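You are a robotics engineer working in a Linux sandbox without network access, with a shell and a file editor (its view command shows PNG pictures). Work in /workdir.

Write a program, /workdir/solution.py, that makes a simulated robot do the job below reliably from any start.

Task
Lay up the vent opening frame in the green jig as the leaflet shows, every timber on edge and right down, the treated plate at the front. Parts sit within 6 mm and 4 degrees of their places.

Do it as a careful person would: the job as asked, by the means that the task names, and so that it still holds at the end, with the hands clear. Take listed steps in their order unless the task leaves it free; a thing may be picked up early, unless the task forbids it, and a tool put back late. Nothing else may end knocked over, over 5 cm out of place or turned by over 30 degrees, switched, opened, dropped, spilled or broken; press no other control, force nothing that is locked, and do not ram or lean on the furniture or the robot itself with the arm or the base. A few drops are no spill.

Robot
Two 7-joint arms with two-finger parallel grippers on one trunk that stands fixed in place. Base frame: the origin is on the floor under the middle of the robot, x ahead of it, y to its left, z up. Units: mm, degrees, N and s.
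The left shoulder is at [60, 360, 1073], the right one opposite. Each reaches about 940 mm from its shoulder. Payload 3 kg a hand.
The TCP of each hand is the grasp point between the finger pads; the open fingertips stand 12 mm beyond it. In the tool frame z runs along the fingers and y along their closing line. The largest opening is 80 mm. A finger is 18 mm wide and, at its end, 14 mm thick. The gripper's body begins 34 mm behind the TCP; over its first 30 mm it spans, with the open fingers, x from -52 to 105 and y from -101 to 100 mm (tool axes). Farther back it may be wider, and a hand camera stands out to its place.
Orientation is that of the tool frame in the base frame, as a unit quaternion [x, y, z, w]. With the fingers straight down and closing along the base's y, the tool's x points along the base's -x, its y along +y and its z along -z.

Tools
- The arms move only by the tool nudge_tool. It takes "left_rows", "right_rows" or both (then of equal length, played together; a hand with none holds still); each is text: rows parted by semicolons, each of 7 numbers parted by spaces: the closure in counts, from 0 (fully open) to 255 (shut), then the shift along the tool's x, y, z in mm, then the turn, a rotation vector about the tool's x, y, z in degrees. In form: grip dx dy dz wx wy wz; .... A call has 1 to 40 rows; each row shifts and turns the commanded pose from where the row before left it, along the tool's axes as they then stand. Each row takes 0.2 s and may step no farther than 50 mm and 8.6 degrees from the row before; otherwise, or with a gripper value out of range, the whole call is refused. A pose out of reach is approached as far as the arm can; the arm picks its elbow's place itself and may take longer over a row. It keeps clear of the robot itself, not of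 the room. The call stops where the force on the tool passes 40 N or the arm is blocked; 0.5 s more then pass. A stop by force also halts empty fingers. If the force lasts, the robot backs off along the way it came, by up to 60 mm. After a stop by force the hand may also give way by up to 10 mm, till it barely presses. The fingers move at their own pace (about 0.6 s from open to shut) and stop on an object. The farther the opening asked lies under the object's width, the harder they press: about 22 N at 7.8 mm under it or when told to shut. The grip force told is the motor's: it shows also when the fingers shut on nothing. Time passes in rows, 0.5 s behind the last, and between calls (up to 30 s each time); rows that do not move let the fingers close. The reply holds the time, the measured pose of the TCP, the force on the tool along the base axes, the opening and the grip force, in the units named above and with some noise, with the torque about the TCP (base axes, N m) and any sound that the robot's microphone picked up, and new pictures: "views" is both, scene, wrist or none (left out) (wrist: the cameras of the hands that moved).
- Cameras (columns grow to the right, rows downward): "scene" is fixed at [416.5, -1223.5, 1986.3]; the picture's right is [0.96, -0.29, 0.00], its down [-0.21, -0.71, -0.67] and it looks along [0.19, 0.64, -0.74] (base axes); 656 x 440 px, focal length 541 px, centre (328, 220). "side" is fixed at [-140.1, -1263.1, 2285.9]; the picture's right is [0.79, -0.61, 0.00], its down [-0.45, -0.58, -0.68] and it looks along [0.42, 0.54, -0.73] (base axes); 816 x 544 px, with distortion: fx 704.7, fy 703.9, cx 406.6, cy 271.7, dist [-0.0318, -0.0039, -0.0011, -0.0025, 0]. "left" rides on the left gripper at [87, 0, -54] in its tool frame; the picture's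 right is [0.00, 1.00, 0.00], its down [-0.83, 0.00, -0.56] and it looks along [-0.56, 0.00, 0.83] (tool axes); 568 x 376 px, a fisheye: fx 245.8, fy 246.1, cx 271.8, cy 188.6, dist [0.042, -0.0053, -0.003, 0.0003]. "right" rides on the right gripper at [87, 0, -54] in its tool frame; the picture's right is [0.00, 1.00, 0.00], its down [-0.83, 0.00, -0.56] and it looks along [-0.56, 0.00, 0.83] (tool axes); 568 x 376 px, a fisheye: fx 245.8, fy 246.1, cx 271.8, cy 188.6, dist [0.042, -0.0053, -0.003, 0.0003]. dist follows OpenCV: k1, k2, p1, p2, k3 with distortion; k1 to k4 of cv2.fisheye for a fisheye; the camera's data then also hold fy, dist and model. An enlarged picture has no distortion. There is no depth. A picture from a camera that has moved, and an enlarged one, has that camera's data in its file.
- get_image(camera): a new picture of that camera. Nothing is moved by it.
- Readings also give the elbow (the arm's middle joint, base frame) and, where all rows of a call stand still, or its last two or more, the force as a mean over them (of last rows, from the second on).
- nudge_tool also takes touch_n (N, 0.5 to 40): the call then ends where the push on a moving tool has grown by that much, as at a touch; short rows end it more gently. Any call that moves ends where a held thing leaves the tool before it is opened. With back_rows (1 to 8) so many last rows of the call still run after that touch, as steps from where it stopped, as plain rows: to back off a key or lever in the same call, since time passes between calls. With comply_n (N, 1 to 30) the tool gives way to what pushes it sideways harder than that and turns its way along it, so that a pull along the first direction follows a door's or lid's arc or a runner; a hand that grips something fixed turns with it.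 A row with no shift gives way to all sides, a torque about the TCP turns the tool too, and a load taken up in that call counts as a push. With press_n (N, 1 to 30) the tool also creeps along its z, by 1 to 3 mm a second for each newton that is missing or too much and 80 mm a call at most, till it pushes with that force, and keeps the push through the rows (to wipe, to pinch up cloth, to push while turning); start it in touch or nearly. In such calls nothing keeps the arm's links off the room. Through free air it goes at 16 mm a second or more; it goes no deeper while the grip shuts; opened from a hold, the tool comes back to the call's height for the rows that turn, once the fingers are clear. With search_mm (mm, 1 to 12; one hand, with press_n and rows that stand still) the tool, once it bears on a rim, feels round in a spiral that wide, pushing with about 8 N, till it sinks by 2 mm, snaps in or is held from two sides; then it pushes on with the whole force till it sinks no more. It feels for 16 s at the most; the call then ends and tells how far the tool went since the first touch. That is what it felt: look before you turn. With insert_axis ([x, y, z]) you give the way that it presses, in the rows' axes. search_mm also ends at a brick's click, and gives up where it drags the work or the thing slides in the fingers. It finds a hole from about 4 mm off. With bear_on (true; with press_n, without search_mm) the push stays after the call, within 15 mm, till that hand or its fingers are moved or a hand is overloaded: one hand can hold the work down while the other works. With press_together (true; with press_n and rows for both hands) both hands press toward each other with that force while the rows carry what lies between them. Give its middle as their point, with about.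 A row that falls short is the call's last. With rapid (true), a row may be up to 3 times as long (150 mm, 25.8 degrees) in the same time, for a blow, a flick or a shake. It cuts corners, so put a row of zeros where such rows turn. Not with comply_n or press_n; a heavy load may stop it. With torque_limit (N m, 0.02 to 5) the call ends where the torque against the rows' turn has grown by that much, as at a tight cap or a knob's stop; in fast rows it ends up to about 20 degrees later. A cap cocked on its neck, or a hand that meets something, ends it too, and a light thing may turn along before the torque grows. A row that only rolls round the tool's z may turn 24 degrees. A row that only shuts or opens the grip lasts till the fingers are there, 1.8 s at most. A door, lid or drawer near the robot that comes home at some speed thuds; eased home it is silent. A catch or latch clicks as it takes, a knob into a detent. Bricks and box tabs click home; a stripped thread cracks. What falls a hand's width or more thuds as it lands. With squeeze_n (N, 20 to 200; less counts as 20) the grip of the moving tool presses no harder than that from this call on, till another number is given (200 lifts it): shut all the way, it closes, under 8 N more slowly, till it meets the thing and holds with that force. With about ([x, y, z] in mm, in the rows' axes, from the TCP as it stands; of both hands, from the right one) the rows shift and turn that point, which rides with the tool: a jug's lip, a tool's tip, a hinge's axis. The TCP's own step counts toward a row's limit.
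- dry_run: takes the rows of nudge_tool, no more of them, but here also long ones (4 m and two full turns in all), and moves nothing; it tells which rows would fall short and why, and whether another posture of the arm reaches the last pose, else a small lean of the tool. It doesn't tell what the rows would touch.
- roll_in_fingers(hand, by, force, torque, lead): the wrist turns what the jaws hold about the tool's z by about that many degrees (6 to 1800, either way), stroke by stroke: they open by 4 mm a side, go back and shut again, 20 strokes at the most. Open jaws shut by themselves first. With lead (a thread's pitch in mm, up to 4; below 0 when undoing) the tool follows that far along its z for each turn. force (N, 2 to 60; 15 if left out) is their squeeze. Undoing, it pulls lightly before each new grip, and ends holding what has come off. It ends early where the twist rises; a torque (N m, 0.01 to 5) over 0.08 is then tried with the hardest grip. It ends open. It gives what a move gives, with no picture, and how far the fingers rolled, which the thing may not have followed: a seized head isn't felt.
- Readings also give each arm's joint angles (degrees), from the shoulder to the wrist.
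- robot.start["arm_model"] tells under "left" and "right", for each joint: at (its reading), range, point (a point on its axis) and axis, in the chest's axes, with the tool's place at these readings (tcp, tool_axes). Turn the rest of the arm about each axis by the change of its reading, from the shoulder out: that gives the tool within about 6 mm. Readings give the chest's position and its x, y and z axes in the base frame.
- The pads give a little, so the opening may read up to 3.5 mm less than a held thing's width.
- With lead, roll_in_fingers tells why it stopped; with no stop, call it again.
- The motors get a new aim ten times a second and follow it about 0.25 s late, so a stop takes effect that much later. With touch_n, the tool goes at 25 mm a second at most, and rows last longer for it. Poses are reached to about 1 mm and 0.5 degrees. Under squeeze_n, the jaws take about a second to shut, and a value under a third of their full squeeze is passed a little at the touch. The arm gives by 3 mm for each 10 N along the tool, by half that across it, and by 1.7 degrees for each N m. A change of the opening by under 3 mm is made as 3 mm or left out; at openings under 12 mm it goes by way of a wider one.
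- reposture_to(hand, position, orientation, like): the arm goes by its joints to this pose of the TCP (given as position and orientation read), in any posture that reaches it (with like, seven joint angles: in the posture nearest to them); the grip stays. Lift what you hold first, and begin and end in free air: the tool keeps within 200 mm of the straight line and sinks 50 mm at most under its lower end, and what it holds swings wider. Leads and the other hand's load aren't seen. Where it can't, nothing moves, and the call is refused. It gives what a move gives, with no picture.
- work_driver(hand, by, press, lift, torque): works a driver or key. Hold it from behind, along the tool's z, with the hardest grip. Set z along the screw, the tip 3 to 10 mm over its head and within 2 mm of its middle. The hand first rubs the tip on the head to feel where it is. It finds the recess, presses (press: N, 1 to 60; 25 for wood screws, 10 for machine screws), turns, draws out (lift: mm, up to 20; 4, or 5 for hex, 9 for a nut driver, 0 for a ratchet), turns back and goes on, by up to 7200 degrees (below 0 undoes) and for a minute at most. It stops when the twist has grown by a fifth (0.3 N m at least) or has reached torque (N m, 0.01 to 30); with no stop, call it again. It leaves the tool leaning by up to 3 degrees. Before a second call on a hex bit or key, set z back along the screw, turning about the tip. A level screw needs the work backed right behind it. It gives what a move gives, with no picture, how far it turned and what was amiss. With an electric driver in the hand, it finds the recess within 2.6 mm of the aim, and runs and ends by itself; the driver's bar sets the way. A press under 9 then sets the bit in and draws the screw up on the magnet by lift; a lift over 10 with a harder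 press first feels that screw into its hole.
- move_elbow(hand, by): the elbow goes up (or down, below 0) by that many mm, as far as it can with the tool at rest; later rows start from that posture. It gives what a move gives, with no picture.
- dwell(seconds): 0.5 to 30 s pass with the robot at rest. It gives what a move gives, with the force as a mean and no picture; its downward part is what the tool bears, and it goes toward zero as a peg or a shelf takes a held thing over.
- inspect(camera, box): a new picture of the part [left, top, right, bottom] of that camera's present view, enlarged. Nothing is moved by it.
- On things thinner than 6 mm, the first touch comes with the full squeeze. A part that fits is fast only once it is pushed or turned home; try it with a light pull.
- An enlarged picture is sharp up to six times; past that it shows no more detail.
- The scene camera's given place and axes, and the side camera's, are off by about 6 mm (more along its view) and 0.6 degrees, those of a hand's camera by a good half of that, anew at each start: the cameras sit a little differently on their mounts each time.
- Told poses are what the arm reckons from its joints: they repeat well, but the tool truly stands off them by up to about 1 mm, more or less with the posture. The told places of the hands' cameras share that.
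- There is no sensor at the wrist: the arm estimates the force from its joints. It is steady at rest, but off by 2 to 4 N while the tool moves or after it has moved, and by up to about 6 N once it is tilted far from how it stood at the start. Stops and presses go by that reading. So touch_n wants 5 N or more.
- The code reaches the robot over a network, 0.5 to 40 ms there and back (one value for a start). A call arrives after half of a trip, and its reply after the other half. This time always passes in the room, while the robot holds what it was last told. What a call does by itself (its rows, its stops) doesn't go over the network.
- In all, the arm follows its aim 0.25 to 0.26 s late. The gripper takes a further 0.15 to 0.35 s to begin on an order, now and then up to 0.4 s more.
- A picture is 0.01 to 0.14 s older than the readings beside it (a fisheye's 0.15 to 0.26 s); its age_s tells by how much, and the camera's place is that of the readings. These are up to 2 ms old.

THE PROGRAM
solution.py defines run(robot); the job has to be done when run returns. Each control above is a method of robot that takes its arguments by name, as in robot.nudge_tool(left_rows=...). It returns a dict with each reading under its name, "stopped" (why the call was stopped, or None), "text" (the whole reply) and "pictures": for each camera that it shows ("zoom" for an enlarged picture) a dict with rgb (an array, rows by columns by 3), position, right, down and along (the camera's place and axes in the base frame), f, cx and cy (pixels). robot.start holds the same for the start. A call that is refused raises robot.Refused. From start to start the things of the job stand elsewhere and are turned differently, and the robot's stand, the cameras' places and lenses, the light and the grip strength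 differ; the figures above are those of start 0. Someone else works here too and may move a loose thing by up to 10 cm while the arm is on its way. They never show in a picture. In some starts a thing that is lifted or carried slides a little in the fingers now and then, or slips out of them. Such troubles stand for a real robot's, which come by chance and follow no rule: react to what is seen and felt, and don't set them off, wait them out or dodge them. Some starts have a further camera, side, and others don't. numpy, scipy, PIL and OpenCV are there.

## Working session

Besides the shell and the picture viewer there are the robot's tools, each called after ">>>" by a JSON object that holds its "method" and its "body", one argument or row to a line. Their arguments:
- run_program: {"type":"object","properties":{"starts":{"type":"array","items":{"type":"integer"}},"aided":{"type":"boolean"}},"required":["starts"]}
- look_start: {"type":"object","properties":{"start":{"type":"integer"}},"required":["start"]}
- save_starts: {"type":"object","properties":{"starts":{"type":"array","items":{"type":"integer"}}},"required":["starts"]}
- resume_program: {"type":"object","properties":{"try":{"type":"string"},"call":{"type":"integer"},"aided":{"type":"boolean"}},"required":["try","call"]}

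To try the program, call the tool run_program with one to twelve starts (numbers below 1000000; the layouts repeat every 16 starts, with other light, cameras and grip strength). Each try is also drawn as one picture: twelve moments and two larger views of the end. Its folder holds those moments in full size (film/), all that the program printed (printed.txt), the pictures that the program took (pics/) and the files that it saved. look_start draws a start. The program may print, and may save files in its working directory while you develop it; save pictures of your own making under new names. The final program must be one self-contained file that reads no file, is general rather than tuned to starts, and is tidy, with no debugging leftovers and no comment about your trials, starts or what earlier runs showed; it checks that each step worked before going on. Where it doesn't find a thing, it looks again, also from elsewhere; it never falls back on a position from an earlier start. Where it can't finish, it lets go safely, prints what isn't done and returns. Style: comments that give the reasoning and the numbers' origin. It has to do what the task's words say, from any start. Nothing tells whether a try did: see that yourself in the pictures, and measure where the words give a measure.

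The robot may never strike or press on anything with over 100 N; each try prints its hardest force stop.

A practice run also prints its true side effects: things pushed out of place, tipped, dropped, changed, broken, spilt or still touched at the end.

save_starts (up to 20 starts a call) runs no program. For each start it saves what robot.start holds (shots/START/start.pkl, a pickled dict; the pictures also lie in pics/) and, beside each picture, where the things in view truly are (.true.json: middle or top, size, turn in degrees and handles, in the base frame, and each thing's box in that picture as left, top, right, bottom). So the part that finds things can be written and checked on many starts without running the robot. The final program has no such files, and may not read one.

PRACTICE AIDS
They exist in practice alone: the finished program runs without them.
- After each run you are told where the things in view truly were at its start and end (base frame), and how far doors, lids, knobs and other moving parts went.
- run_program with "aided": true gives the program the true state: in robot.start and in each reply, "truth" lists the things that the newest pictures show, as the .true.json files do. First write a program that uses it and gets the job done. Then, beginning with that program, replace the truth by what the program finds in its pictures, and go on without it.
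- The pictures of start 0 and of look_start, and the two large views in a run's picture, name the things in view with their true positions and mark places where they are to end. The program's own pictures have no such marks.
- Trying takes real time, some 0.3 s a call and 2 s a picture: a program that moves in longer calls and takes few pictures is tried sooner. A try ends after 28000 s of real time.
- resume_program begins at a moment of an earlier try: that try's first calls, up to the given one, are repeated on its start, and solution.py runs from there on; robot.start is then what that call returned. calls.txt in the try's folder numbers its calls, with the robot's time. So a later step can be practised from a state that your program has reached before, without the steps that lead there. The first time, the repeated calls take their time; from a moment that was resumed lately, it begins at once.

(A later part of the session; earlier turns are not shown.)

>>> {"method": "run_program", "body": {
  "starts": [46,47,48,49,50,51,52,53],
  "aided": true
}}

```text
start 46: the program ran to its end; ended at 1843 s after 1016 calls; force stops 0; side effects: none; picture: runs/044_start46/film.png
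truly, at the start (base frame, mm): treated sole plate middle [699.0, 250.0, 844.0], turned 1.0 degrees; top plate middle [840.0, -547.0, 844.0], turned 1.0 degrees; king stud middle [600.0, 189.0, 844.0], turned -1.0 degrees; king stud middle [830.0, -472.0, 844.0], turned 1.0 degrees; header piece middle [644.0, 350.0, 844.0], turned 0.0 degrees; header piece middle [813.0, -627.0, 844.0], turned 6.0 degrees; jack stud middle [602.0, 417.0, 844.0], turned -2.0 degrees; jack stud middle [878.0, 444.0, 844.0], turned -7.0 degrees; cripple block middle [873.0, 189.0, 844.0], turned 5.0 degrees; cripple block middle [615.0, -483.0, 844.0], turned 7.0 degrees; cripple block middle [509.0, -543.0, 844.0], turned -9.0 degrees; rough sill middle [706.0, -735.0, 844.0], turned 5.0 degrees
truly, at the end (base frame, mm): treated sole plate middle [548.0, -150.0, 862.0], turned -90.0 degrees; top plate middle [872.0, -150.0, 862.0], turned 90.0 degrees; king stud middle [711.0, 72.0, 862.0], turned 0.0 degrees; king stud middle [711.0, -372.0, 862.0], turned 0.0 degrees; header piece middle [796.0, -150.0, 862.0], turned -90.0 degrees; header piece middle [834.0, -149.0, 862.0], turned 90.0 degrees; jack stud middle [672.0, 34.0, 862.0], turned 0.0 degrees; jack stud middle [671.0, -333.0, 862.0], turned 0.0 degrees; cripple block middle [603.0, -150.0, 862.0], turned 0.0 degrees; cripple block middle [602.0, -294.0, 862.0], turned 0.0 degrees; cripple block middle [602.0, -5.0, 862.0], turned 0.0 degrees; rough sill middle [659.0, -150.0, 862.0], turned 90.0 degrees
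Looking again, as FORCED drop
Looking again, as a timber isn't where it was
Looking again, as FORCED drop
Looking again, as a timber isn't where it was
Looking again, as FORCED drop
Looking again, as FORCED drop
The frame is laid up.
[135] MISHAP FORCED drop [152.  -6. 174.]
[270] MISHAP a timber isn't where it was [ 103. -232.   56.]
[520] MISHAP FORCED drop [  39. -271.  167.]
[540] FAKE move [ 6.7 12.   0. ]
[547] MISHAP a timber isn't where it was [ 106. -323.   26.]
[651] MISHAP FORCED drop [  99. -299.  168.]
[761] MISHAP FORCED drop [-140.  350.   75.]
[1016] END 1614s real, 227 views, open 0

start 47: the program ran to its end; ended at 1603 s after 887 calls; force stops 0; side effects: none; picture: runs/044_start47/film.png
truly, at the start (base frame, mm): treated sole plate middle [770.0, 258.0, 844.0], turned 4.0 degrees; top plate middle [775.0, -551.0, 844.0], turned 2.0 degrees; king stud middle [640.0, 178.0, 844.0], turned -1.0 degrees; king stud middle [826.0, -473.0, 844.0], turned -1.0 degrees; header piece middle [699.0, 347.0, 844.0], turned 2.0 degrees; header piece middle [768.0, -644.0, 844.0], turned 2.0 degrees; jack stud middle [560.0, 448.0, 844.0], turned -18.0 degrees; jack stud middle [857.0, 454.0, 844.0], turned 28.0 degrees; cripple block middle [873.0, 173.0, 844.0], turned 1.0 degrees; cripple block middle [609.0, -481.0, 844.0], turned -9.0 degrees; cripple block middle [480.0, -497.0, 844.0], turned -2.0 degrees; rough sill middle [768.0, -729.0, 844.0], turned -8.0 degrees
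truly, at the end (base frame, mm): treated sole plate middle [548.0, -149.0, 862.0], turned -90.0 degrees; top plate middle [874.0, -151.0, 862.0], turned 90.0 degrees; king stud middle [711.0, 73.0, 862.0], turned 0.0 degrees; king stud middle [711.0, -372.0, 862.0], turned 0.0 degrees; header piece middle [795.0, -149.0, 862.0], turned -90.0 degrees; header piece middle [835.0, -149.0, 862.0], turned 90.0 degrees; jack stud middle [671.0, 35.0, 862.0], turned 0.0 degrees; jack stud middle [673.0, -333.0, 862.0], turned 0.0 degrees; cripple block middle [603.0, -150.0, 862.0], turned 1.0 degrees; cripple block middle [602.0, -4.0, 862.0], turned 0.0 degrees; cripple block middle [602.0, -295.0, 862.0], turned 0.0 degrees; rough sill middle [659.0, -149.0, 862.0], turned 90.0 degrees
Looking again, as FORCED drop
Looking again, as FORCED drop
Looking again, as FORCED drop
Looking again, as a timber isn't where it was
Looking again, as FORCED drop
The frame is laid up.
[102] MISHAP FORCED drop [-68. 171. 165.]
[240] MISHAP FORCED drop [   0. -220.  175.]
[277] MISHAP FORCED drop [  0. 219. 174.]
[469] FAKE move [ 52.5 -47.6   0. ]
[478] MISHAP a timber isn't where it was [ -59. -413.   26.]
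[630] MISHAP FORCED drop [-111.  352.   75.]
[887] END 1415s real, 195 views, open 0

start 48: the program ran to its end; ended at 2445 s after 1274 calls; force stops 0; side effects: none; picture: runs/044_start48/film.png
truly, at the start (base frame, mm): treated sole plate middle [708.0, 263.0, 844.0], turned -3.0 degrees; top plate middle [742.0, -559.0, 844.0], turned -3.0 degrees; king stud middle [598.0, 177.0, 844.0], turned 6.0 degrees; king stud middle [819.0, -468.0, 844.0], turned 2.0 degrees; header piece middle [763.0, 343.0, 844.0], turned 3.0 degrees; header piece middle [740.0, -649.0, 844.0], turned 1.0 degrees; jack stud middle [610.0, 456.0, 844.0], turned -19.0 degrees; jack stud middle [834.0, 454.0, 844.0], turned 10.0 degrees; cripple block middle [798.0, 178.0, 844.0], turned 1.0 degrees; cripple block middle [599.0, -474.0, 844.0], turned -1.0 degrees; cripple block middle [508.0, -478.0, 844.0], turned 17.0 degrees; rough sill middle [778.0, -731.0, 844.0], turned -4.0 degrees
truly, at the end (base frame, mm): treated sole plate middle [548.0, -151.0, 862.0], turned -90.0 degrees; top plate middle [873.0, -150.0, 862.0], turned -90.0 degrees; king stud middle [711.0, 201.0, 819.0], turned -14.0 degrees; king stud middle [711.0, -373.0, 862.0], turned 0.0 degrees; header piece middle [763.0, 346.0, 844.0], turned 4.0 degrees; header piece middle [740.0, -649.0, 844.0], turned 1.0 degrees; jack stud middle [628.0, 454.0, 844.0], turned 30.0 degrees; jack stud middle [834.0, 454.0, 844.0], turned 10.0 degrees; cripple block middle [875.0, 269.0, 819.0], turned -24.0 degrees; cripple block middle [599.0, -474.0, 844.0], turned -1.0 degrees; cripple block middle [508.0, -478.0, 844.0], turned 17.0 degrees; rough sill middle [778.0, -731.0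, 844.0], turned -4.0 degrees
Looking again, as FORCED drop
Looking again, as FORCED drop
Looking again, as a timber isn't where it was
Looking again, as FORCED drop
Looking again, as FORCED drop
Stopped, as too many moves have failed
Not in place: king stud, header, header, jack stud, jack stud, cripple, cripple, cripple, sill
[102] MISHAP FORCED drop [-130.   79.  170.]
[205] MISHAP FORCED drop [  31. -247.  167.]
[225] FAKE move [-47.1  -1.6   0. ]
[235] MISHAP a timber isn't where it was [-161.  326.   26.]
[268] MISHAP FORCED drop [  1. 219. 174.]
[514] MISHAP FORCED drop [  1. 219. 175.]
[1271] STUCK too many moves have failed
[1274] END 2636s real, 267 views, open 9

start 49: the program ran to its end; ended at 1818 s after 1015 calls; force stops 0; side effects: none; picture: runs/044_start49/film.png
truly, at the start (base frame, mm): treated sole plate middle [705.0, 259.0, 844.0], turned 4.0 degrees; top plate middle [785.0, -572.0, 844.0], turned 1.0 degrees; king stud middle [632.0, 174.0, 844.0], turned 0.0 degrees; king stud middle [817.0, -485.0, 844.0], turned 1.0 degrees; header piece middle [694.0, 356.0, 844.0], turned 0.0 degrees; header piece middle [665.0, -646.0, 844.0], turned 1.0 degrees; jack stud middle [574.0, 449.0, 844.0], turned 3.0 degrees; jack stud middle [816.0, 428.0, 844.0], turned 3.0 degrees; cripple block middle [828.0, 172.0, 844.0], turned 4.0 degrees; cripple block middle [613.0, -476.0, 844.0], turned -4.0 degrees; cripple block middle [482.0, -486.0, 844.0], turned -4.0 degrees; rough sill middle [775.0, -754.0, 844.0], turned 11.0 degrees
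truly, at the end (base frame, mm): 
Looking again, as FORCED drop
Looking again, as FORCED drop
Looking again, as a timber isn't where it was
Looking again, as FORCED drop
Looking again, as FORCED drop
Looking again, as a timber slipped from the fingers
Looking again, as a timber slipped from the fingers
The frame is laid up.
[234] MISHAP FORCED drop [-167.  416.   88.]
[363] FAKE move [60.1 -4.1  0. ]
[370] MISHAP a timber isn't where it was [ 70. 391.  26.]
[403] MISHAP FORCED drop [  1. 219. 174.]
[586] MISHAP FORCED drop [-108.  355.   89.]
[694] MISHAP a timber slipped from the fingers [105. 578. 140.]
[911] MISHAP a timber slipped from the fingers [-198.  445.   49.]
[1015] END 1524s real, 219 views, open 0

start 50: the program ran to its end; ended at 1291 s after 718 calls; force stops 0; side effects: vf crip3 on the floor; picture: runs/044_start50/film.png
truly, at the start (base frame, mm): treated sole plate middle [714.0, 256.0, 844.0], turned 2.0 degrees; top plate middle [780.0, -575.0, 844.0], turned 1.0 degrees; king stud middle [611.0, 177.0, 844.0], turned 3.0 degrees; king stud middle [813.0, -479.0, 844.0], turned 9.0 degrees; header piece middle [782.0, 331.0, 844.0], turned 1.0 degrees; header piece middle [710.0, -652.0, 844.0], turned 1.0 degrees; jack stud middle [599.0, 449.0, 844.0], turned 23.0 degrees; jack stud middle [860.0, 439.0, 844.0], turned -14.0 degrees; cripple block middle [916.0, 190.0, 844.0], turned -1.0 degrees; cripple block middle [592.0, -484.0, 844.0], turned -2.0 degrees; cripple block middle [485.0, -455.0, 844.0], turned -8.0 degrees; rough sill middle [735.0, -746.0, 844.0], turned 6.0 degrees
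truly, at the end (base frame, mm): treated sole plate middle [548.0, -151.0, 862.0], turned -90.0 degrees; top plate middle [873.0, -150.0, 862.0], turned 90.0 degrees; king stud middle [711.0, 73.0, 862.0], turned 0.0 degrees; king stud middle [711.0, -372.0, 862.0], turned 0.0 degrees; header piece middle [796.0, -151.0, 862.0], turned -90.0 degrees; header piece middle [834.0, -150.0, 862.0], turned 90.0 degrees; jack stud middle [672.0, 34.0, 862.0], turned 0.0 degrees; jack stud middle [672.0, -333.0, 862.0], turned 0.0 degrees; cripple block middle [602.0, -4.0, 862.0], turned 0.0 degrees; cripple block middle [602.0, -295.0, 862.0], turned 0.0 degrees; cripple block middle [50.0, -538.0, 35.0], turned -35.0 degrees; rough sill middle [735.0, -746.0, 844.0], turned 6.0 degrees
Looking again, as a timber isn't where it was
Looking again, as FORCED drop
Looking again, as FORCED drop
Looking again, as FORCED drop
Stopped, as no cripple can be got to its place
Not in place: cripple, sill
[136] FAKE move [  9.8 -11.5   0. ]
[145] MISHAP a timber isn't where it was [  79. -437.   26.]
[333] MISHAP FORCED drop [-21. 190. 171.]
[417] MISHAP FORCED drop [ 17. 118. 172.]
[644] MISHAP FORCED drop [-127.  -58.  162.]
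[715] STUCK no cripple can be got to its place
[718] END 1144s real, 156 views, open 2

start 51: the program ran to its end; ended at 1298 s after 713 calls; force stops 0; side effects: none; picture: runs/044_start51/film.png
truly, at the start (base frame, mm): treated sole plate middle [742.0, 255.0, 844.0], turned 2.0 degrees; top plate middle [807.0, -550.0, 844.0], turned 2.0 degrees; king stud middle [617.0, 169.0, 844.0], turned 3.0 degrees; king stud middle [845.0, -464.0, 844.0], turned 3.0 degrees; header piece middle [711.0, 345.0, 844.0], turned 2.0 degrees; header piece middle [769.0, -628.0, 844.0], turned 0.0 degrees; jack stud middle [565.0, 454.0, 844.0], turned 6.0 degrees; jack stud middle [846.0, 451.0, 844.0], turned 15.0 degrees; cripple block middle [866.0, 185.0, 844.0], turned 1.0 degrees; cripple block middle [600.0, -484.0, 844.0], turned 5.0 degrees; cripple block middle [511.0, -533.0, 844.0], turned 3.0 degrees; rough sill middle [636.0, -754.0, 844.0], turned 11.0 degrees
truly, at the end (base frame, mm): 
Looking again, as the fingers met something
Looking again, as FORCED drop
Looking again, as FORCED drop
The frame is laid up.
[183] FAKE move [-12.  19.   0.]
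[194] MISHAP the fingers met something [ 121. -292.   26.]
[227] MISHAP FORCED drop [   0. -219.  174.]
[506] MISHAP FORCED drop [ 21. 471.  74.]
[713] END 1170s real, 153 views, open 0

start 52: the program ran to its end; ended at 1679 s after 933 calls; force stops 1, the hardest at 40 N; side effects: none; picture: runs/044_start52/film.png
truly, at the start (base frame, mm): treated sole plate middle [814.0, 254.0, 844.0], turned -2.0 degrees; top plate middle [725.0, -544.0, 844.0], turned 1.0 degrees; king stud middle [608.0, 193.0, 844.0], turned 0.0 degrees; king stud middle [820.0, -484.0, 844.0], turned 0.0 degrees; header piece middle [650.0, 337.0, 844.0], turned 0.0 degrees; header piece middle [703.0, -641.0, 844.0], turned -1.0 degrees; jack stud middle [605.0, 450.0, 844.0], turned 16.0 degrees; jack stud middle [860.0, 408.0, 844.0], turned 2.0 degrees; cripple block middle [829.0, 182.0, 844.0], turned 0.0 degrees; cripple block middle [605.0, -476.0, 844.0], turned 2.0 degrees; cripple block middle [513.0, -477.0, 844.0], turned 12.0 degrees; rough sill middle [696.0, -756.0, 844.0], turned 3.0 degrees
truly, at the end (base frame, mm): treated sole plate middle [548.0, -149.0, 862.0], turned -90.0 degrees; top plate middle [872.0, -150.0, 862.0], turned 90.0 degrees; king stud middle [711.0, 72.0, 862.0], turned 0.0 degrees; king stud middle [710.0, -372.0, 862.0], turned 0.0 degrees; header piece middle [795.0, -149.0, 862.0], turned 90.0 degrees; header piece middle [834.0, -150.0, 862.0], turned 90.0 degrees; jack stud middle [671.0, 33.0, 862.0], turned 0.0 degrees; jack stud middle [672.0, -334.0, 862.0], turned 0.0 degrees; cripple block middle [603.0, -151.0, 862.0], turned 0.0 degrees; cripple block middle [602.0, -295.0, 862.0], turned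 0.0 degrees; cripple block middle [602.0, -5.0, 862.0], turned 0.0 degrees; rough sill middle [659.0, -151.0, 862.0], turned 90.0 degrees
Looking again, as a timber slipped from the fingers
Looking again, as FORCED drop
Looking again, as FORCED drop
Looking again, as a timber isn't where it was
Looking again, as FORCED drop
Looking again, as a timber slipped from the fingers
Looking again, as a timber isn't where it was
Looking again, as a timber slipped from the fingers
The frame is laid up.
[303] MISHAP FORCED drop [ 83. -41. 173.]
[366] FAKE move [6.7 4.1 0. ]
[375] MISHAP a timber isn't where it was [-54. 491.  26.]
[462] MISHAP FORCED drop [ 28. 311. 168.]
[601] MISHAP a timber slipped from the fingers [-41. 462. 154.]
[632] MISHAP a timber isn't where it was [-46. 449.  24.]
[691] MISHAP a timber slipped from the fingers [  28. -345.  171.]
[933] END 1468s real, 204 views, open 0

start 53: the program ran to its end; ended at 2525 s after 1449 calls; force stops 1, the hardest at 40 N; side effects: vf sole on the floor; picture: runs/044_start53/film.png
truly, at the start (base frame, mm): treated sole plate middle [768.0, 262.0, 844.0], turned -1.0 degrees; top plate middle [734.0, -561.0, 844.0], turned -3.0 degrees; king stud middle [634.0, 177.0, 844.0], turned 6.0 degrees; king stud middle [829.0, -491.0, 844.0], turned -1.0 degrees; header piece middle [687.0, 349.0, 844.0], turned -1.0 degrees; header piece middle [717.0, -626.0, 844.0], turned 0.0 degrees; jack stud middle [600.0, 447.0, 844.0], turned -4.0 degrees; jack stud middle [932.0, 429.0, 844.0], turned -4.0 degrees; cripple block middle [843.0, 194.0, 844.0], turned -2.0 degrees; cripple block middle [624.0, -466.0, 844.0], turned -8.0 degrees; cripple block middle [517.0, -496.0, 844.0], turned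 1.0 degrees; rough sill middle [649.0, -697.0, 844.0], turned -3.0 degrees
truly, at the end (base frame, mm): treated sole plate middle [224.0, 444.0, 19.0], turned -63.0 degrees; top plate middle [734.0, -561.0, 844.0], turned -3.0 degrees; king stud middle [637.0, 183.0, 844.0], turned 6.0 degrees; king stud middle [829.0, -491.0, 844.0], turned -1.0 degrees; header piece middle [687.0, 349.0, 844.0], turned -1.0 degrees; header piece middle [717.0, -626.0, 844.0], turned 0.0 degrees; jack stud middle [600.0, 447.0, 844.0], turned -4.0 degrees; jack stud middle [932.0, 429.0, 844.0], turned -4.0 degrees; cripple block middle [847.0, 193.0, 844.0], turned -2.0 degrees; cripple block middle [624.0, -466.0, 844.0], turned -8.0 degrees; cripple block middle [517.0, -496.0, 844.0], turned 1.0 degrees; rough sill middle [649.0, -697.0, 844.0], turned -3.0 degrees
Looking again, as a timber isn't where it was
Looking again, as a timber slipped from the fingers
Looking again, as FORCED drop
Looking again, as the fingers didn't find the timber's sides
Looking again, as a timber isn't where it was
Looking again, as a timber isn't where it was
Looking again, as a timber isn't where it was
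Looking again, as a timber isn't where it was
Looking again, as a timber isn't where it was
Looking again, as a timber isn't where it was
Looking again, as FORCED drop
Stopped, as not found: sole plate
Not in place: sole plate, top plate, king stud, king stud, header, header, jack stud, jack stud, cripple, cripple, cripple, sill
[345] MISHAP a timber isn't where it was [-190.  -14.   81.]
[408] MISHAP a timber isn't where it was [-184.  -30.   82.]
[530] MISHAP a timber isn't where it was [-185. -131.   87.]
[591] MISHAP a timber isn't where it was [-186. -120.   82.]
[724] MISHAP a timber isn't where it was [-11. 235.  73.]
[1194] MISHAP FORCED drop [-161.   -3.  175.]
[1446] STUCK not found: sole plate
[1449] END 2107s real, 374 views, open 12
```

```bash
cd /workdir; ls; ls runs | tail -20; wc -l src/*.py; cat tmp/x.py; cat tmp/lg.sh
```

```text
ba.py
ba2.py
build.sh
data.py
lib.py
lib0.py
lib1.py
pics
runs
rv.py
shots
show.py
solution.py
src
start0
t_cal.py
t_hand.py
t_leaf.py
t_mess.py
t_plan.py
t_sur.py
tmp
tp.sh
vis0.py
032_start45
033_start45
034_start45
035_start45
036_start0
037_start40
038_start40
039_start40
040_start40
041_start40
042_start0
043_start43
044_start46
044_start47
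044_start48
044_start49
044_start50
044_start51
044_start52
044_start53
   102 src/a_base.py
    98 src/b_boxes.py
   237 src/c_view.py
   362 src/d_timbers.py
   254 src/e_arm.py
   248 src/f_plan.py
   197 src/f_strokes.py
   545 src/g_job.py
  2043 total
_S.update(drops=4,moves=1,chance={'':0.35}); MOVES=48
# lg.sh RUN from to: compact log
grep -E "${4:-STROKE|MISHAP|loose|PICK|HOME|missing \['|stop:|STUCK}" runs/$1/log.txt | awk -v a=$2 -v b=$3 '$1>=a && $1<=b' | sed -E 's/^ *([0-9]+) +[0-9]+ +/\1 /; /STROKE|PICK/s/err \[[^]]*\] yaw [-0-9.]+ truetilt [0-9]+//; s/([0-9])\.[0-9]?([] ])/\1\2/g; s/  +/ /g; s/\[ /[/g; s/ \]/]/g' | cut -c1-150
```

```bash
cd /workdir; cat src/a_base.py src/b_boxes.py src/c_view.py
```

```text
"""Lays up the vent opening frame in the green jig.

The leaflet's order is: both plates, king studs, headers, jack studs, cripples, sill.
Every joint has 1 mm of play, so each hand first calibrates its camera against the jig.
From then on all places are in the jig's frame: origin in the middle of its floor, x toward
the top plate, y to the left, z up. Units are mm, degrees and N.
"""
import collections
import contextlib
import functools
import itertools

import cv2
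import numpy as np
from scipy.spatial.transform import Rotation

# ---------------------------------------------------------------- the work

THICK, HIGH = 38.0, 89.0        # section of a 2x4 on edge
WEIGHT = 0.0154                 # N for each mm of length: a plate weighs 7.4 N
CHAMFER = 3.0                   # eased edges along the grain
LENGTH = {"sole plate": 482.0, "top plate": 482.0, "king stud": 284.0, "header": 404.0,
          "jack stud": 206.0, "cripple": 70.0, "sill": 326.0}

# The jig, as measured with the hand cameras and by touch: an 18 mm board that carries a
# 20 mm fence and three blocks, all 38 mm high. Rows are x from, x to, y from, y to.
RIM, BENCH = 38.0, -18.0
INSIDE = np.array([182.0, 242.0])
JIG_PARTS = [(-202, -182, -242, 242), (182, 202, -242, 242), (-202, 202, 242, 262),
             (-202, 202, -262, -242), (-32, 64, -163, 163), (-142, -72, 20, 124),
             (-142, -72, -124, -20)]
JIG_BEVEL = 1.5
BOARD = np.array([214.0, 274.0])

# ---------------------------------------------------------------- the robot

TIP = 12.2                      # fingertips beyond the TCP
SHOULDER = {"left": (60.0, 360.0, 1073.0), "right": (60.0, -360.0, 1073.0)}
# From the arm model: the wrist lies 207 mm behind the TCP and 88 mm beside the tool's axis,
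# and at most 719 mm from the shoulder. The last joint turns from -209 to 119 degrees.
WRIST_BACK, WRIST_SIDE, WRIST_NEAR, WRIST_REACH = 207.0, 88.0, 260.0, 711.0
UPPER_ARM, FOREARM = 327.0, 393.0
LAST_JOINT = (-195.0, 105.0)
POSTURE = [0, 0, 0, 120, 0, 60, 0]     # elbow up, with the turning joints in mid-range
PARKING = {"left": (470.0, 590.0, 1200.0), "right": (470.0, -590.0, 1200.0)}
X, Y, Z = np.eye(3)
DOWN = np.diag([-1.0, 1.0, -1.0])   # fingers down, closing along y, camera toward the robot


def unit(v):
    return v / (np.linalg.norm(v, axis=-1, keepdims=True) + 1e-12)


def turn(axis, degrees):
    return cv2.Rodrigues(np.radians(degrees) * np.asarray(axis, float))[0]


def turn_of(matrix):
    """The rotation vector of a matrix, in degrees."""
    return Rotation.from_matrix(matrix).as_rotvec(degrees=True)


def lattice(xs, ys, zs):
    return np.array(list(itertools.product(xs, ys, zs)), float)


class Pose:
    """A rigid transform: a place p and axes R (as columns)."""

    def __init__(self, p=(0, 0, 0), R=np.eye(3)):
        self.p, self.R = np.array(p, float), np.array(R, float)

    def __matmul__(self, other):
        return Pose(self.p + self.R @ other.p, self.R @ other.R)

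    def inv(self):
        return Pose(-self.p @ self.R, self.R.T)

    def apply(self, points):
        return np.asarray(points, float) @ self.R.T + self.p

    def local(self, points):
        return (np.asarray(points, float) - self.p) @ self.R

    def shifted(self, by):
        return Pose(self.p + by, self.R)

    def nudged(self, step):
        """Moved by a shift (mm) and a turn (degrees), both along its own axes."""
        return self @ Pose(step[:3], turn(step[3:], 1.0))

    def turned(self, axis, degrees, about):
        R = turn(axis, degrees)
        return Pose(about + R @ (self.p - about), R @ self.R)

    def heading(self):
        return np.degrees(np.arctan2(self.R[1, 0], self.R[0, 0]))


# The hand camera's nominal mount in the tool frame: it looks 34.2 degrees off the fingers.
MOUNT = Pose((87, 0, -54), turn(Y, -34.2) @ turn(Z, 90))


# ---------------------------------------------------------------- boxes

CORNERS = lattice((-1, 1), (-1, 1), (-1, 1))


class Box:
    """A cuboid. A timber's x runs along its length, y through it and z up its height."""

    def __init__(self, pose, half, kind=None):
        self.pose, self.half, self.kind = pose, np.array(half, float), kind

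    @staticmethod
    def spanning(x0, x1, y0, y1, z0, z1):
        low, high = np.array([x0, y0, z0], float), np.array([x1, y1, z1], float)
        return Box(Pose((low + high) / 2), abs(high - low) / 2)

    @staticmethod
    def timber(kind, pose=Pose()):
        return Box(pose, (LENGTH[kind] / 2, THICK / 2, HIGH / 2), kind)

    def at(self, pose):
        return Box(pose, self.half, self.kind)

    def shifted(self, by):
        return self.at(self.pose.shifted(by))

    def corners(self):
        return self.pose.apply(CORNERS * self.half)

    def heights(self):
        z = self.corners()[:, 2]
        return z.min(), z.max()

    def extent(self, way):
        """Its size along a direction."""
        return 2 * abs(way @ self.pose.R) @ self.half

    def level(self):
        """Whether one of its faces lies level, within half a degree."""
        return abs(self.pose.R[2]).max() > np.cos(np.radians(0.5))

    def tilt(self):
        return np.degrees(np.arccos(min(1.0, abs(self.pose.R[2, 2]))))


def stacked(boxes):
    return (np.array([b.pose.p for b in boxes]), np.array([b.pose.R for b in boxes]),
            np.array([b.half for b in boxes]))


def clearance(these, those):
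    """For two stacks of boxes, the gap between each pair; below 0 they overlap.

    It is the widest gap along any of the 15 axes that can separate two cuboids. For pairs
    that are well apart along x, y or z, that distance will do.
    """
    (pa, Ra, ha), (pb, Rb, hb) = these, those
    wide_a, wide_b = (abs(Ra) @ ha[..., None])[..., 0], (abs(Rb) @ hb[..., None])[..., 0]
    gap = (abs(pb - pa[:, None]) - wide_a[:, None] - wide_b).max(-1)
    i, j = np.nonzero(gap < 35)
    a, b = Ra[i].transpose(0, 2, 1), Rb[j].transpose(0, 2, 1)
    axes = unit(np.concatenate([a, b, np.cross(a[:, :, None], b[:, None]).reshape(-1, 9, 3)], 1))
    apart = (abs(axes @ (pb[j] - pa[i])[..., None])
             - abs(axes @ Ra[i]) @ ha[i, :, None] - abs(axes @ Rb[j]) @ hb[j, :, None])
    gap[i, j] = np.where((axes ** 2).sum(-1) > 0.99, apart[..., 0], -np.inf).max(-1, initial=-np.inf)
    return gap


def gaps(these, those):
    return clearance(stacked(these), stacked(those))


def distances(points, boxes):
    """How far each point is from the nearest of the boxes."""
    p, R, half = stacked(boxes)
    return (abs((points - p[:, None]) @ R) - half[:, None]).max(-1).min(0)


def hidden(points, eye, boxes, margin=1.5, skip=0.02):
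    """Which points have one of the boxes between them and the eye.

    The first part of the way is skipped, so that a box that merely touches doesn't hide.
    """
    if not boxes:
        return np.zeros(len(points), bool)
    p, R, half = stacked(boxes)
    start = (points[None] - p[:, None]) @ R
    ray = (eye - points) @ R + 1e-9
    near, far = (-half[:, None] - margin - start) / ray, (half[:, None] + margin - start) / ray
    enter, leave = np.minimum(near, far).max(-1), np.maximum(near, far).min(-1)
    return (np.maximum(enter, skip) < np.minimum(leave, 1.0)).any(0)


JIG = [Box.spanning(*part, 0, RIM) for part in JIG_PARTS]
BASE = Box.spanning(-BOARD[0], BOARD[0], -BOARD[1], BOARD[1], BENCH, 0)
TABLE = Box.spanning(-2000, 2000, -2000, 2000, BENCH - 200, BENCH)
FIXED = JIG + [BASE, TABLE]

# ---------------------------------------------------------------- pictures

# Parts of the fisheye picture to have enlarged, which also takes the distortion out.
WIDE, CLOSE = [100, 0, 444, 300], [130, 20, 414, 304]
TURNS = 12                      # edge directions told apart when searching


class View:
    """An enlarged picture of a hand camera, and where in the jig's frame it was taken."""

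    def __init__(self, picture, tcp, opening, frame=Pose(), error=np.zeros(6)):
        axes = np.array([picture["right"], picture["down"], picture["along"]]).T
        axes = Rotation.from_matrix(axes).as_matrix()
        # The camera's place is reckoned from the TCP, so that eye and hand share their errors.
        self.told = Pose(tcp + axes @ MOUNT.R.T @ MOUNT.p, axes)
        self.f, self.centre = picture["f"], np.array([picture["cx"], picture["cy"]])
        # In the logarithm an edge is as strong in the hand's shadow as in the light.
        self.log = np.log(cv2.GaussianBlur(picture["rgb"].astype(np.float32), (0, 0), 0.7) + 12)
        self.free = self.past_gripper(opening, MOUNT.nudged(error))
        self.place(frame, error)
        self.maps = None

    def place(self, frame, error):
        self.camera = frame.inv() @ self.told.nudged(error)

    def past_gripper(self, opening, mount):
        """The pixels that show neither the fingers nor the gripper's body."""
        free = np.ones(self.log.shape[:2], np.uint8)
        for side in (-1, 1):
            finger = [(x, side * (opening / 2 + y), z) for x in (-11, 12)
                      for y, z in ((-1, 13), (16, 13), (-1, -10), (2, -45), (34, -45))]
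            outline = self.project(finger, mount).astype(np.int32)
            cv2.fillConvexPoly(free, cv2.convexHull(outline), 0)
        free[int(self.centre[1] + 0.68 * self.f):] = 0      # the body, 34 degrees off the axis
        return cv2.erode(free, np.ones((7, 7)), borderValue=0)

    def project(self, points, camera=None):
        q = (camera or self.camera).local(points)
        return q[..., :2] / np.maximum(q[..., 2:], 1.0) * self.f + self.centre

    def rays(self, pixels):
        flat = (pixels - self.centre) / self.f
        return np.concatenate([flat, np.ones_like(flat[..., :1])], -1) @ self.camera.R.T

    def index(self, pixels):
        last = np.array(self.free.shape[::-1]) - 1
        column, row = np.moveaxis(np.clip(pixels + 0.5, 0, last).astype(int), -1, 0)
        return row, column

    def shows(self, points, blockers=()):
        return (self.free[self.index(self.project(points))] > 0) & ~hidden(
            points, self.camera.p, blockers)

    def colours(self, pixels):
        grid = pixels.reshape(len(pixels), -1, 2).astype(np.float32)
        found = cv2.remap(self.log, grid, None, cv2.INTER_LINEAR, borderMode=cv2.BORDER_REPLICATE)
        return found.reshape(*pixels.shape[:-1], 3)

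    def slopes(self, points, along, span):
        """The colour's slope across edges through the points, at offsets up to span pixels.

        Returns the edges' pixels and normals, the offsets, and the slopes at these.
        """
        pixels = self.project(points)
        tangent = unit(self.project(points + along) - pixels)
        normal = tangent[:, ::-1] * (1, -1)
        offsets = np.linspace(-span - 1, span + 1, int(4 * span) + 5)
        line = pixels[:, None] + offsets[:, None] * normal[:, None]
        profile = np.mean([self.colours(line + k * tangent[:, None]) for k in range(-4, 5, 2)], 0)
        return pixels, normal, offsets[2:-2], (profile[:, 4:] - profile[:, :-4]) / 2

    def edge_maps(self):
        """For each of TURNS directions, how surely (0 to 1) an edge passes each pixel."""
        if self.maps is None:
            # Pale wood in bright light comes out nearly white, so the highlights are spread.
            tones = self.log + 0.5 * (np.exp(self.log) / 267) ** 6
            gx, gy = (cv2.Sobel(tones, -1, *d) / 8 for d in ((1, 0), (0, 1)))
            xx, xy, yy = (cv2.GaussianBlur(g.sum(-1), (0, 0), 1.0)
                          for g in (gx * gx, gx * gy, gy * gy))
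            power = np.hypot(xx - yy, 2 * xy)
            direction = np.arctan2(2 * xy, xx - yy) / 2 + np.pi / 2
            sure = power / (power + 2 * FAINT ** 2 + 0.5 * cv2.GaussianBlur(power, (0, 0), 2.5))
            self.maps = np.array([
                cv2.dilate(sure * np.cos(direction - k * np.pi / TURNS) ** 16, np.ones((3, 3)))
                for k in range(TURNS)], np.float32)
        return self.maps

    def support(self, points, along):
        """How surely edges pass the points in these directions, and which are in view."""
        pixels = self.project(points)
        step = self.project(points + along) - pixels
        k = np.rint(np.arctan2(step[..., 1], step[..., 0]) * TURNS / np.pi).astype(int) % TURNS
        row, column = self.index(pixels)
        return self.edge_maps()[k, row, column], self.free[row, column] > 0


FAINT = 0.05                    # slope of the log colour per pixel that the grain reaches


def peaks(offsets, strength):
    """The place and height of each row's best peak; those near the middle are preferred."""
    rows = np.arange(len(strength))
    weighted = strength * np.exp(-0.7 * (offsets / offsets[-1]) ** 2)
    inner = strength[:, 1:-1]
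    crest = (inner >= strength[:, :-2]) & (inner >= strength[:, 2:])
    k = (weighted[:, 1:-1] * crest).argmax(1) + 1
    before, top, after = (strength[rows, k + i] for i in (-1, 0, 1))
    shift = np.clip((before - after) / (2 * (before - 2 * top + after) - 1e-9), -1, 1)
    return offsets[k] + shift * (offsets[1] - offsets[0]), top * crest[rows, k - 1]


def robust_fit(residuals, start, scale, stiffness):
    """Least squares that discounts residuals beyond scale; stiffness holds weak unknowns."""
    x = np.array(start, float)
    for _ in range(4):
        r = residuals(x)
        J = np.array([(residuals(x + 0.05 * e) - r) / 0.05 for e in np.eye(len(x))]).T
        weighted = J.T / (1 + (r / scale) ** 2)
        hold = np.diag(np.broadcast_to(stiffness, x.shape))
        x -= np.linalg.solve(weighted @ J + hold, weighted @ r + hold @ (x - start))
    return x


# ---------------------------------------------------------------- finding the jig

def spot_jig(view, heights):
    """The jig's frame within some mm, from its blue-green parts; None if it isn't in view."""
    step = 4.0
    best, frame = 0.45, None    # the jig itself matches by 0.7 and more
    xs, ys = np.arange(-212, 213, step), np.arange(-272, 273, step)
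    pattern = np.zeros((len(xs), len(ys)), np.float32)
    for x0, x1, y0, y1 in JIG_PARTS:
        pattern[np.ix_((xs > x0) & (xs < x1), (ys > y0) & (ys < y1))] = 1
    span = np.arange(-500, 501, step)
    grid = np.stack(np.meshgrid(span, span, [RIM], indexing="ij"), -1)[:, :, 0]
    ray = view.rays(np.array(view.free.shape[::-1]) / 2)
    for height, heading in itertools.product(heights, range(-30, 31, 2)):
        middle = view.camera.p + ray * (height - view.camera.p[2]) / ray[2]
        plane = Pose(middle, turn(Z, heading))
        pixels = view.project(plane.apply(grid))
        red, green, blue = np.moveaxis(view.colours(pixels), -1, 0)
        painted = ((green > red + 0.1) & (blue > red - 0.05)).astype(np.float32)
        painted[view.free[view.index(pixels)] == 0] = pattern.mean()
        _, match, _, (j, i) = cv2.minMaxLoc(
            cv2.matchTemplate(painted, pattern, cv2.TM_CCOEFF_NORMED))
        if match > best:
            best, frame = match, plane @ Pose((span[i] - xs[0], span[j] - ys[0], 0))
    return frame


def jig_edges(eye):
    """Points on the outlines of the green parts as seen from eye, with outward normals.

    A side that faces the eye ends on the floor; one that doesn't, at its bevelled top.
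    """
    points, outward = [], []
    for part, axis, side in itertools.product(JIG, (0, 1), (-1, 1)):
        along, out = np.eye(3)[axis], side * np.eye(3)[1 - axis]
        reach = part.half[axis] - 8
        edge = part.pose.p + out * part.half + np.outer(np.arange(-reach, reach, 8), along)
        inside = (abs(edge[0, :2]) <= INSIDE + 1).all()
        facing = (eye - edge[0]) @ out / eye[2]
        if part.half[axis] < 15 or 0 < facing < 0.08 or (facing > 0 and not inside):
            continue
        if facing > 0:
            edge[:, 2] = 0
        else:
            edge[:, 2] = RIM
            edge += JIG_BEVEL * (unit(out - facing * Z) - out - Z)
        clear = ~hidden(edge + out, eye, [b for b in JIG if b is not part])
        points.append(edge[clear])
        outward.append(np.tile(out, (clear.sum(), 1)))
    return np.concatenate(points), np.concatenate(outward)


def calibrate(views, frame, height_known):
    """Fits the jig's frame and the camera's mounting error to the jig's edges in the views.

    Returns both, with the median miss in pixels. The camera's height on the hand and the
    jig's height can hardly be told apart, so one of them is held.
    """
    def settle(x):
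        moved = frame.nudged([*x[:3], 0, 0, x[3]])
        for view in views:
            view.place(moved, x[4:10])
        return moved

    def residuals(x):
        settle(x)
        # Glare makes bright areas bleed over dark ones by the same amount at every edge.
        return np.concatenate([((view.project(points) - pixels) * normal).sum(1) + x[10]
                               for view, points, pixels, normal in found])

    x = np.zeros(11)
    stiffness = [1e-4, 1e-4, 1e6 if height_known else 1e-4, 1e-4] + [0.05] * 3 + [1.0] * 4
    for span in (12, 8, 5, 3, 2):
        settle(x)
        found = []
        for view in views:
            points, out = jig_edges(view.camera.p)
            pixels, normal, offsets, slopes = view.slopes(points, np.cross(out, Z), span)
            # The paint has the least red, so red rises outward.
            sign = np.sign(((view.project(points + out) - pixels) * normal).sum(1))[:, None]
            red = np.exp(view.colours(pixels[:, None] + offsets[:, None] * normal[:, None]))[..., 0]
            shift, height = peaks(offsets, slopes[..., 0] * sign * np.sqrt(red / 100))
            good = view.shows(points) & (height > FAINT)
            found.append((view, points[good], (pixels + shift[:, None] * normal)[good],
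                          (normal * sign)[good]))
        x = robust_fit(residuals, x, span / 4, stiffness)
    return settle(x), x[4:10], np.median(abs(residuals(x)))



def find_leaflet(views):
    """A box round the leaflet, an A3 sheet that leans back by 30 degrees behind the jig.

    Its outline is where paper, which has much blue in it, meets wood, which has little.
    """
    half, lean = np.array([210.0, 148.0]), Pose(R=turn(Y, 30)) @ Pose((0, 0, 148))
    rim = [(u, -1) for u in np.linspace(-0.95, 0.95, 12)]
    rim += [(u, v) for u in (-1, 1) for v in np.linspace(-0.9, 0.9, 8)]
    best = np.array([320.0, 50.0, 0.0])
    for steps, band in (((20, 25, 5), 20), ((4, 5, 1), 8)):
        inner, outer = (lean.apply(np.insert(rim * (half + b), 0, 0, 1)) for b in (-band, band))
        places = best + np.array(list(itertools.product(range(-7, 8), repeat=3))) * steps
        turned = Rotation.from_euler("z", -places[:, 2], degrees=True).as_matrix()
        feet = np.insert(places[:, None, :2], 2, BENCH, 2)
        score = 0.0
        for view in views:
            paper, wood = (view.index(view.project(p @ turned + feet)) for p in (inner, outer))
            step = np.clip(view.log[paper][..., 2] - view.log[wood][..., 2], -0.3, 0.3)
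            white = np.ptp(view.log[paper], axis=-1) < 0.25
            score = score + (np.minimum(step, 0.3 * white) * view.free[paper] * view.free[wood]).sum(1)
        best = places[score.argmax()]
    sheet = Pose((*best[:2], BENCH), turn(Z, best[2])) @ lean
    return Box(sheet @ Pose((30, 0, 0)), (38, *(half + 10)))
```

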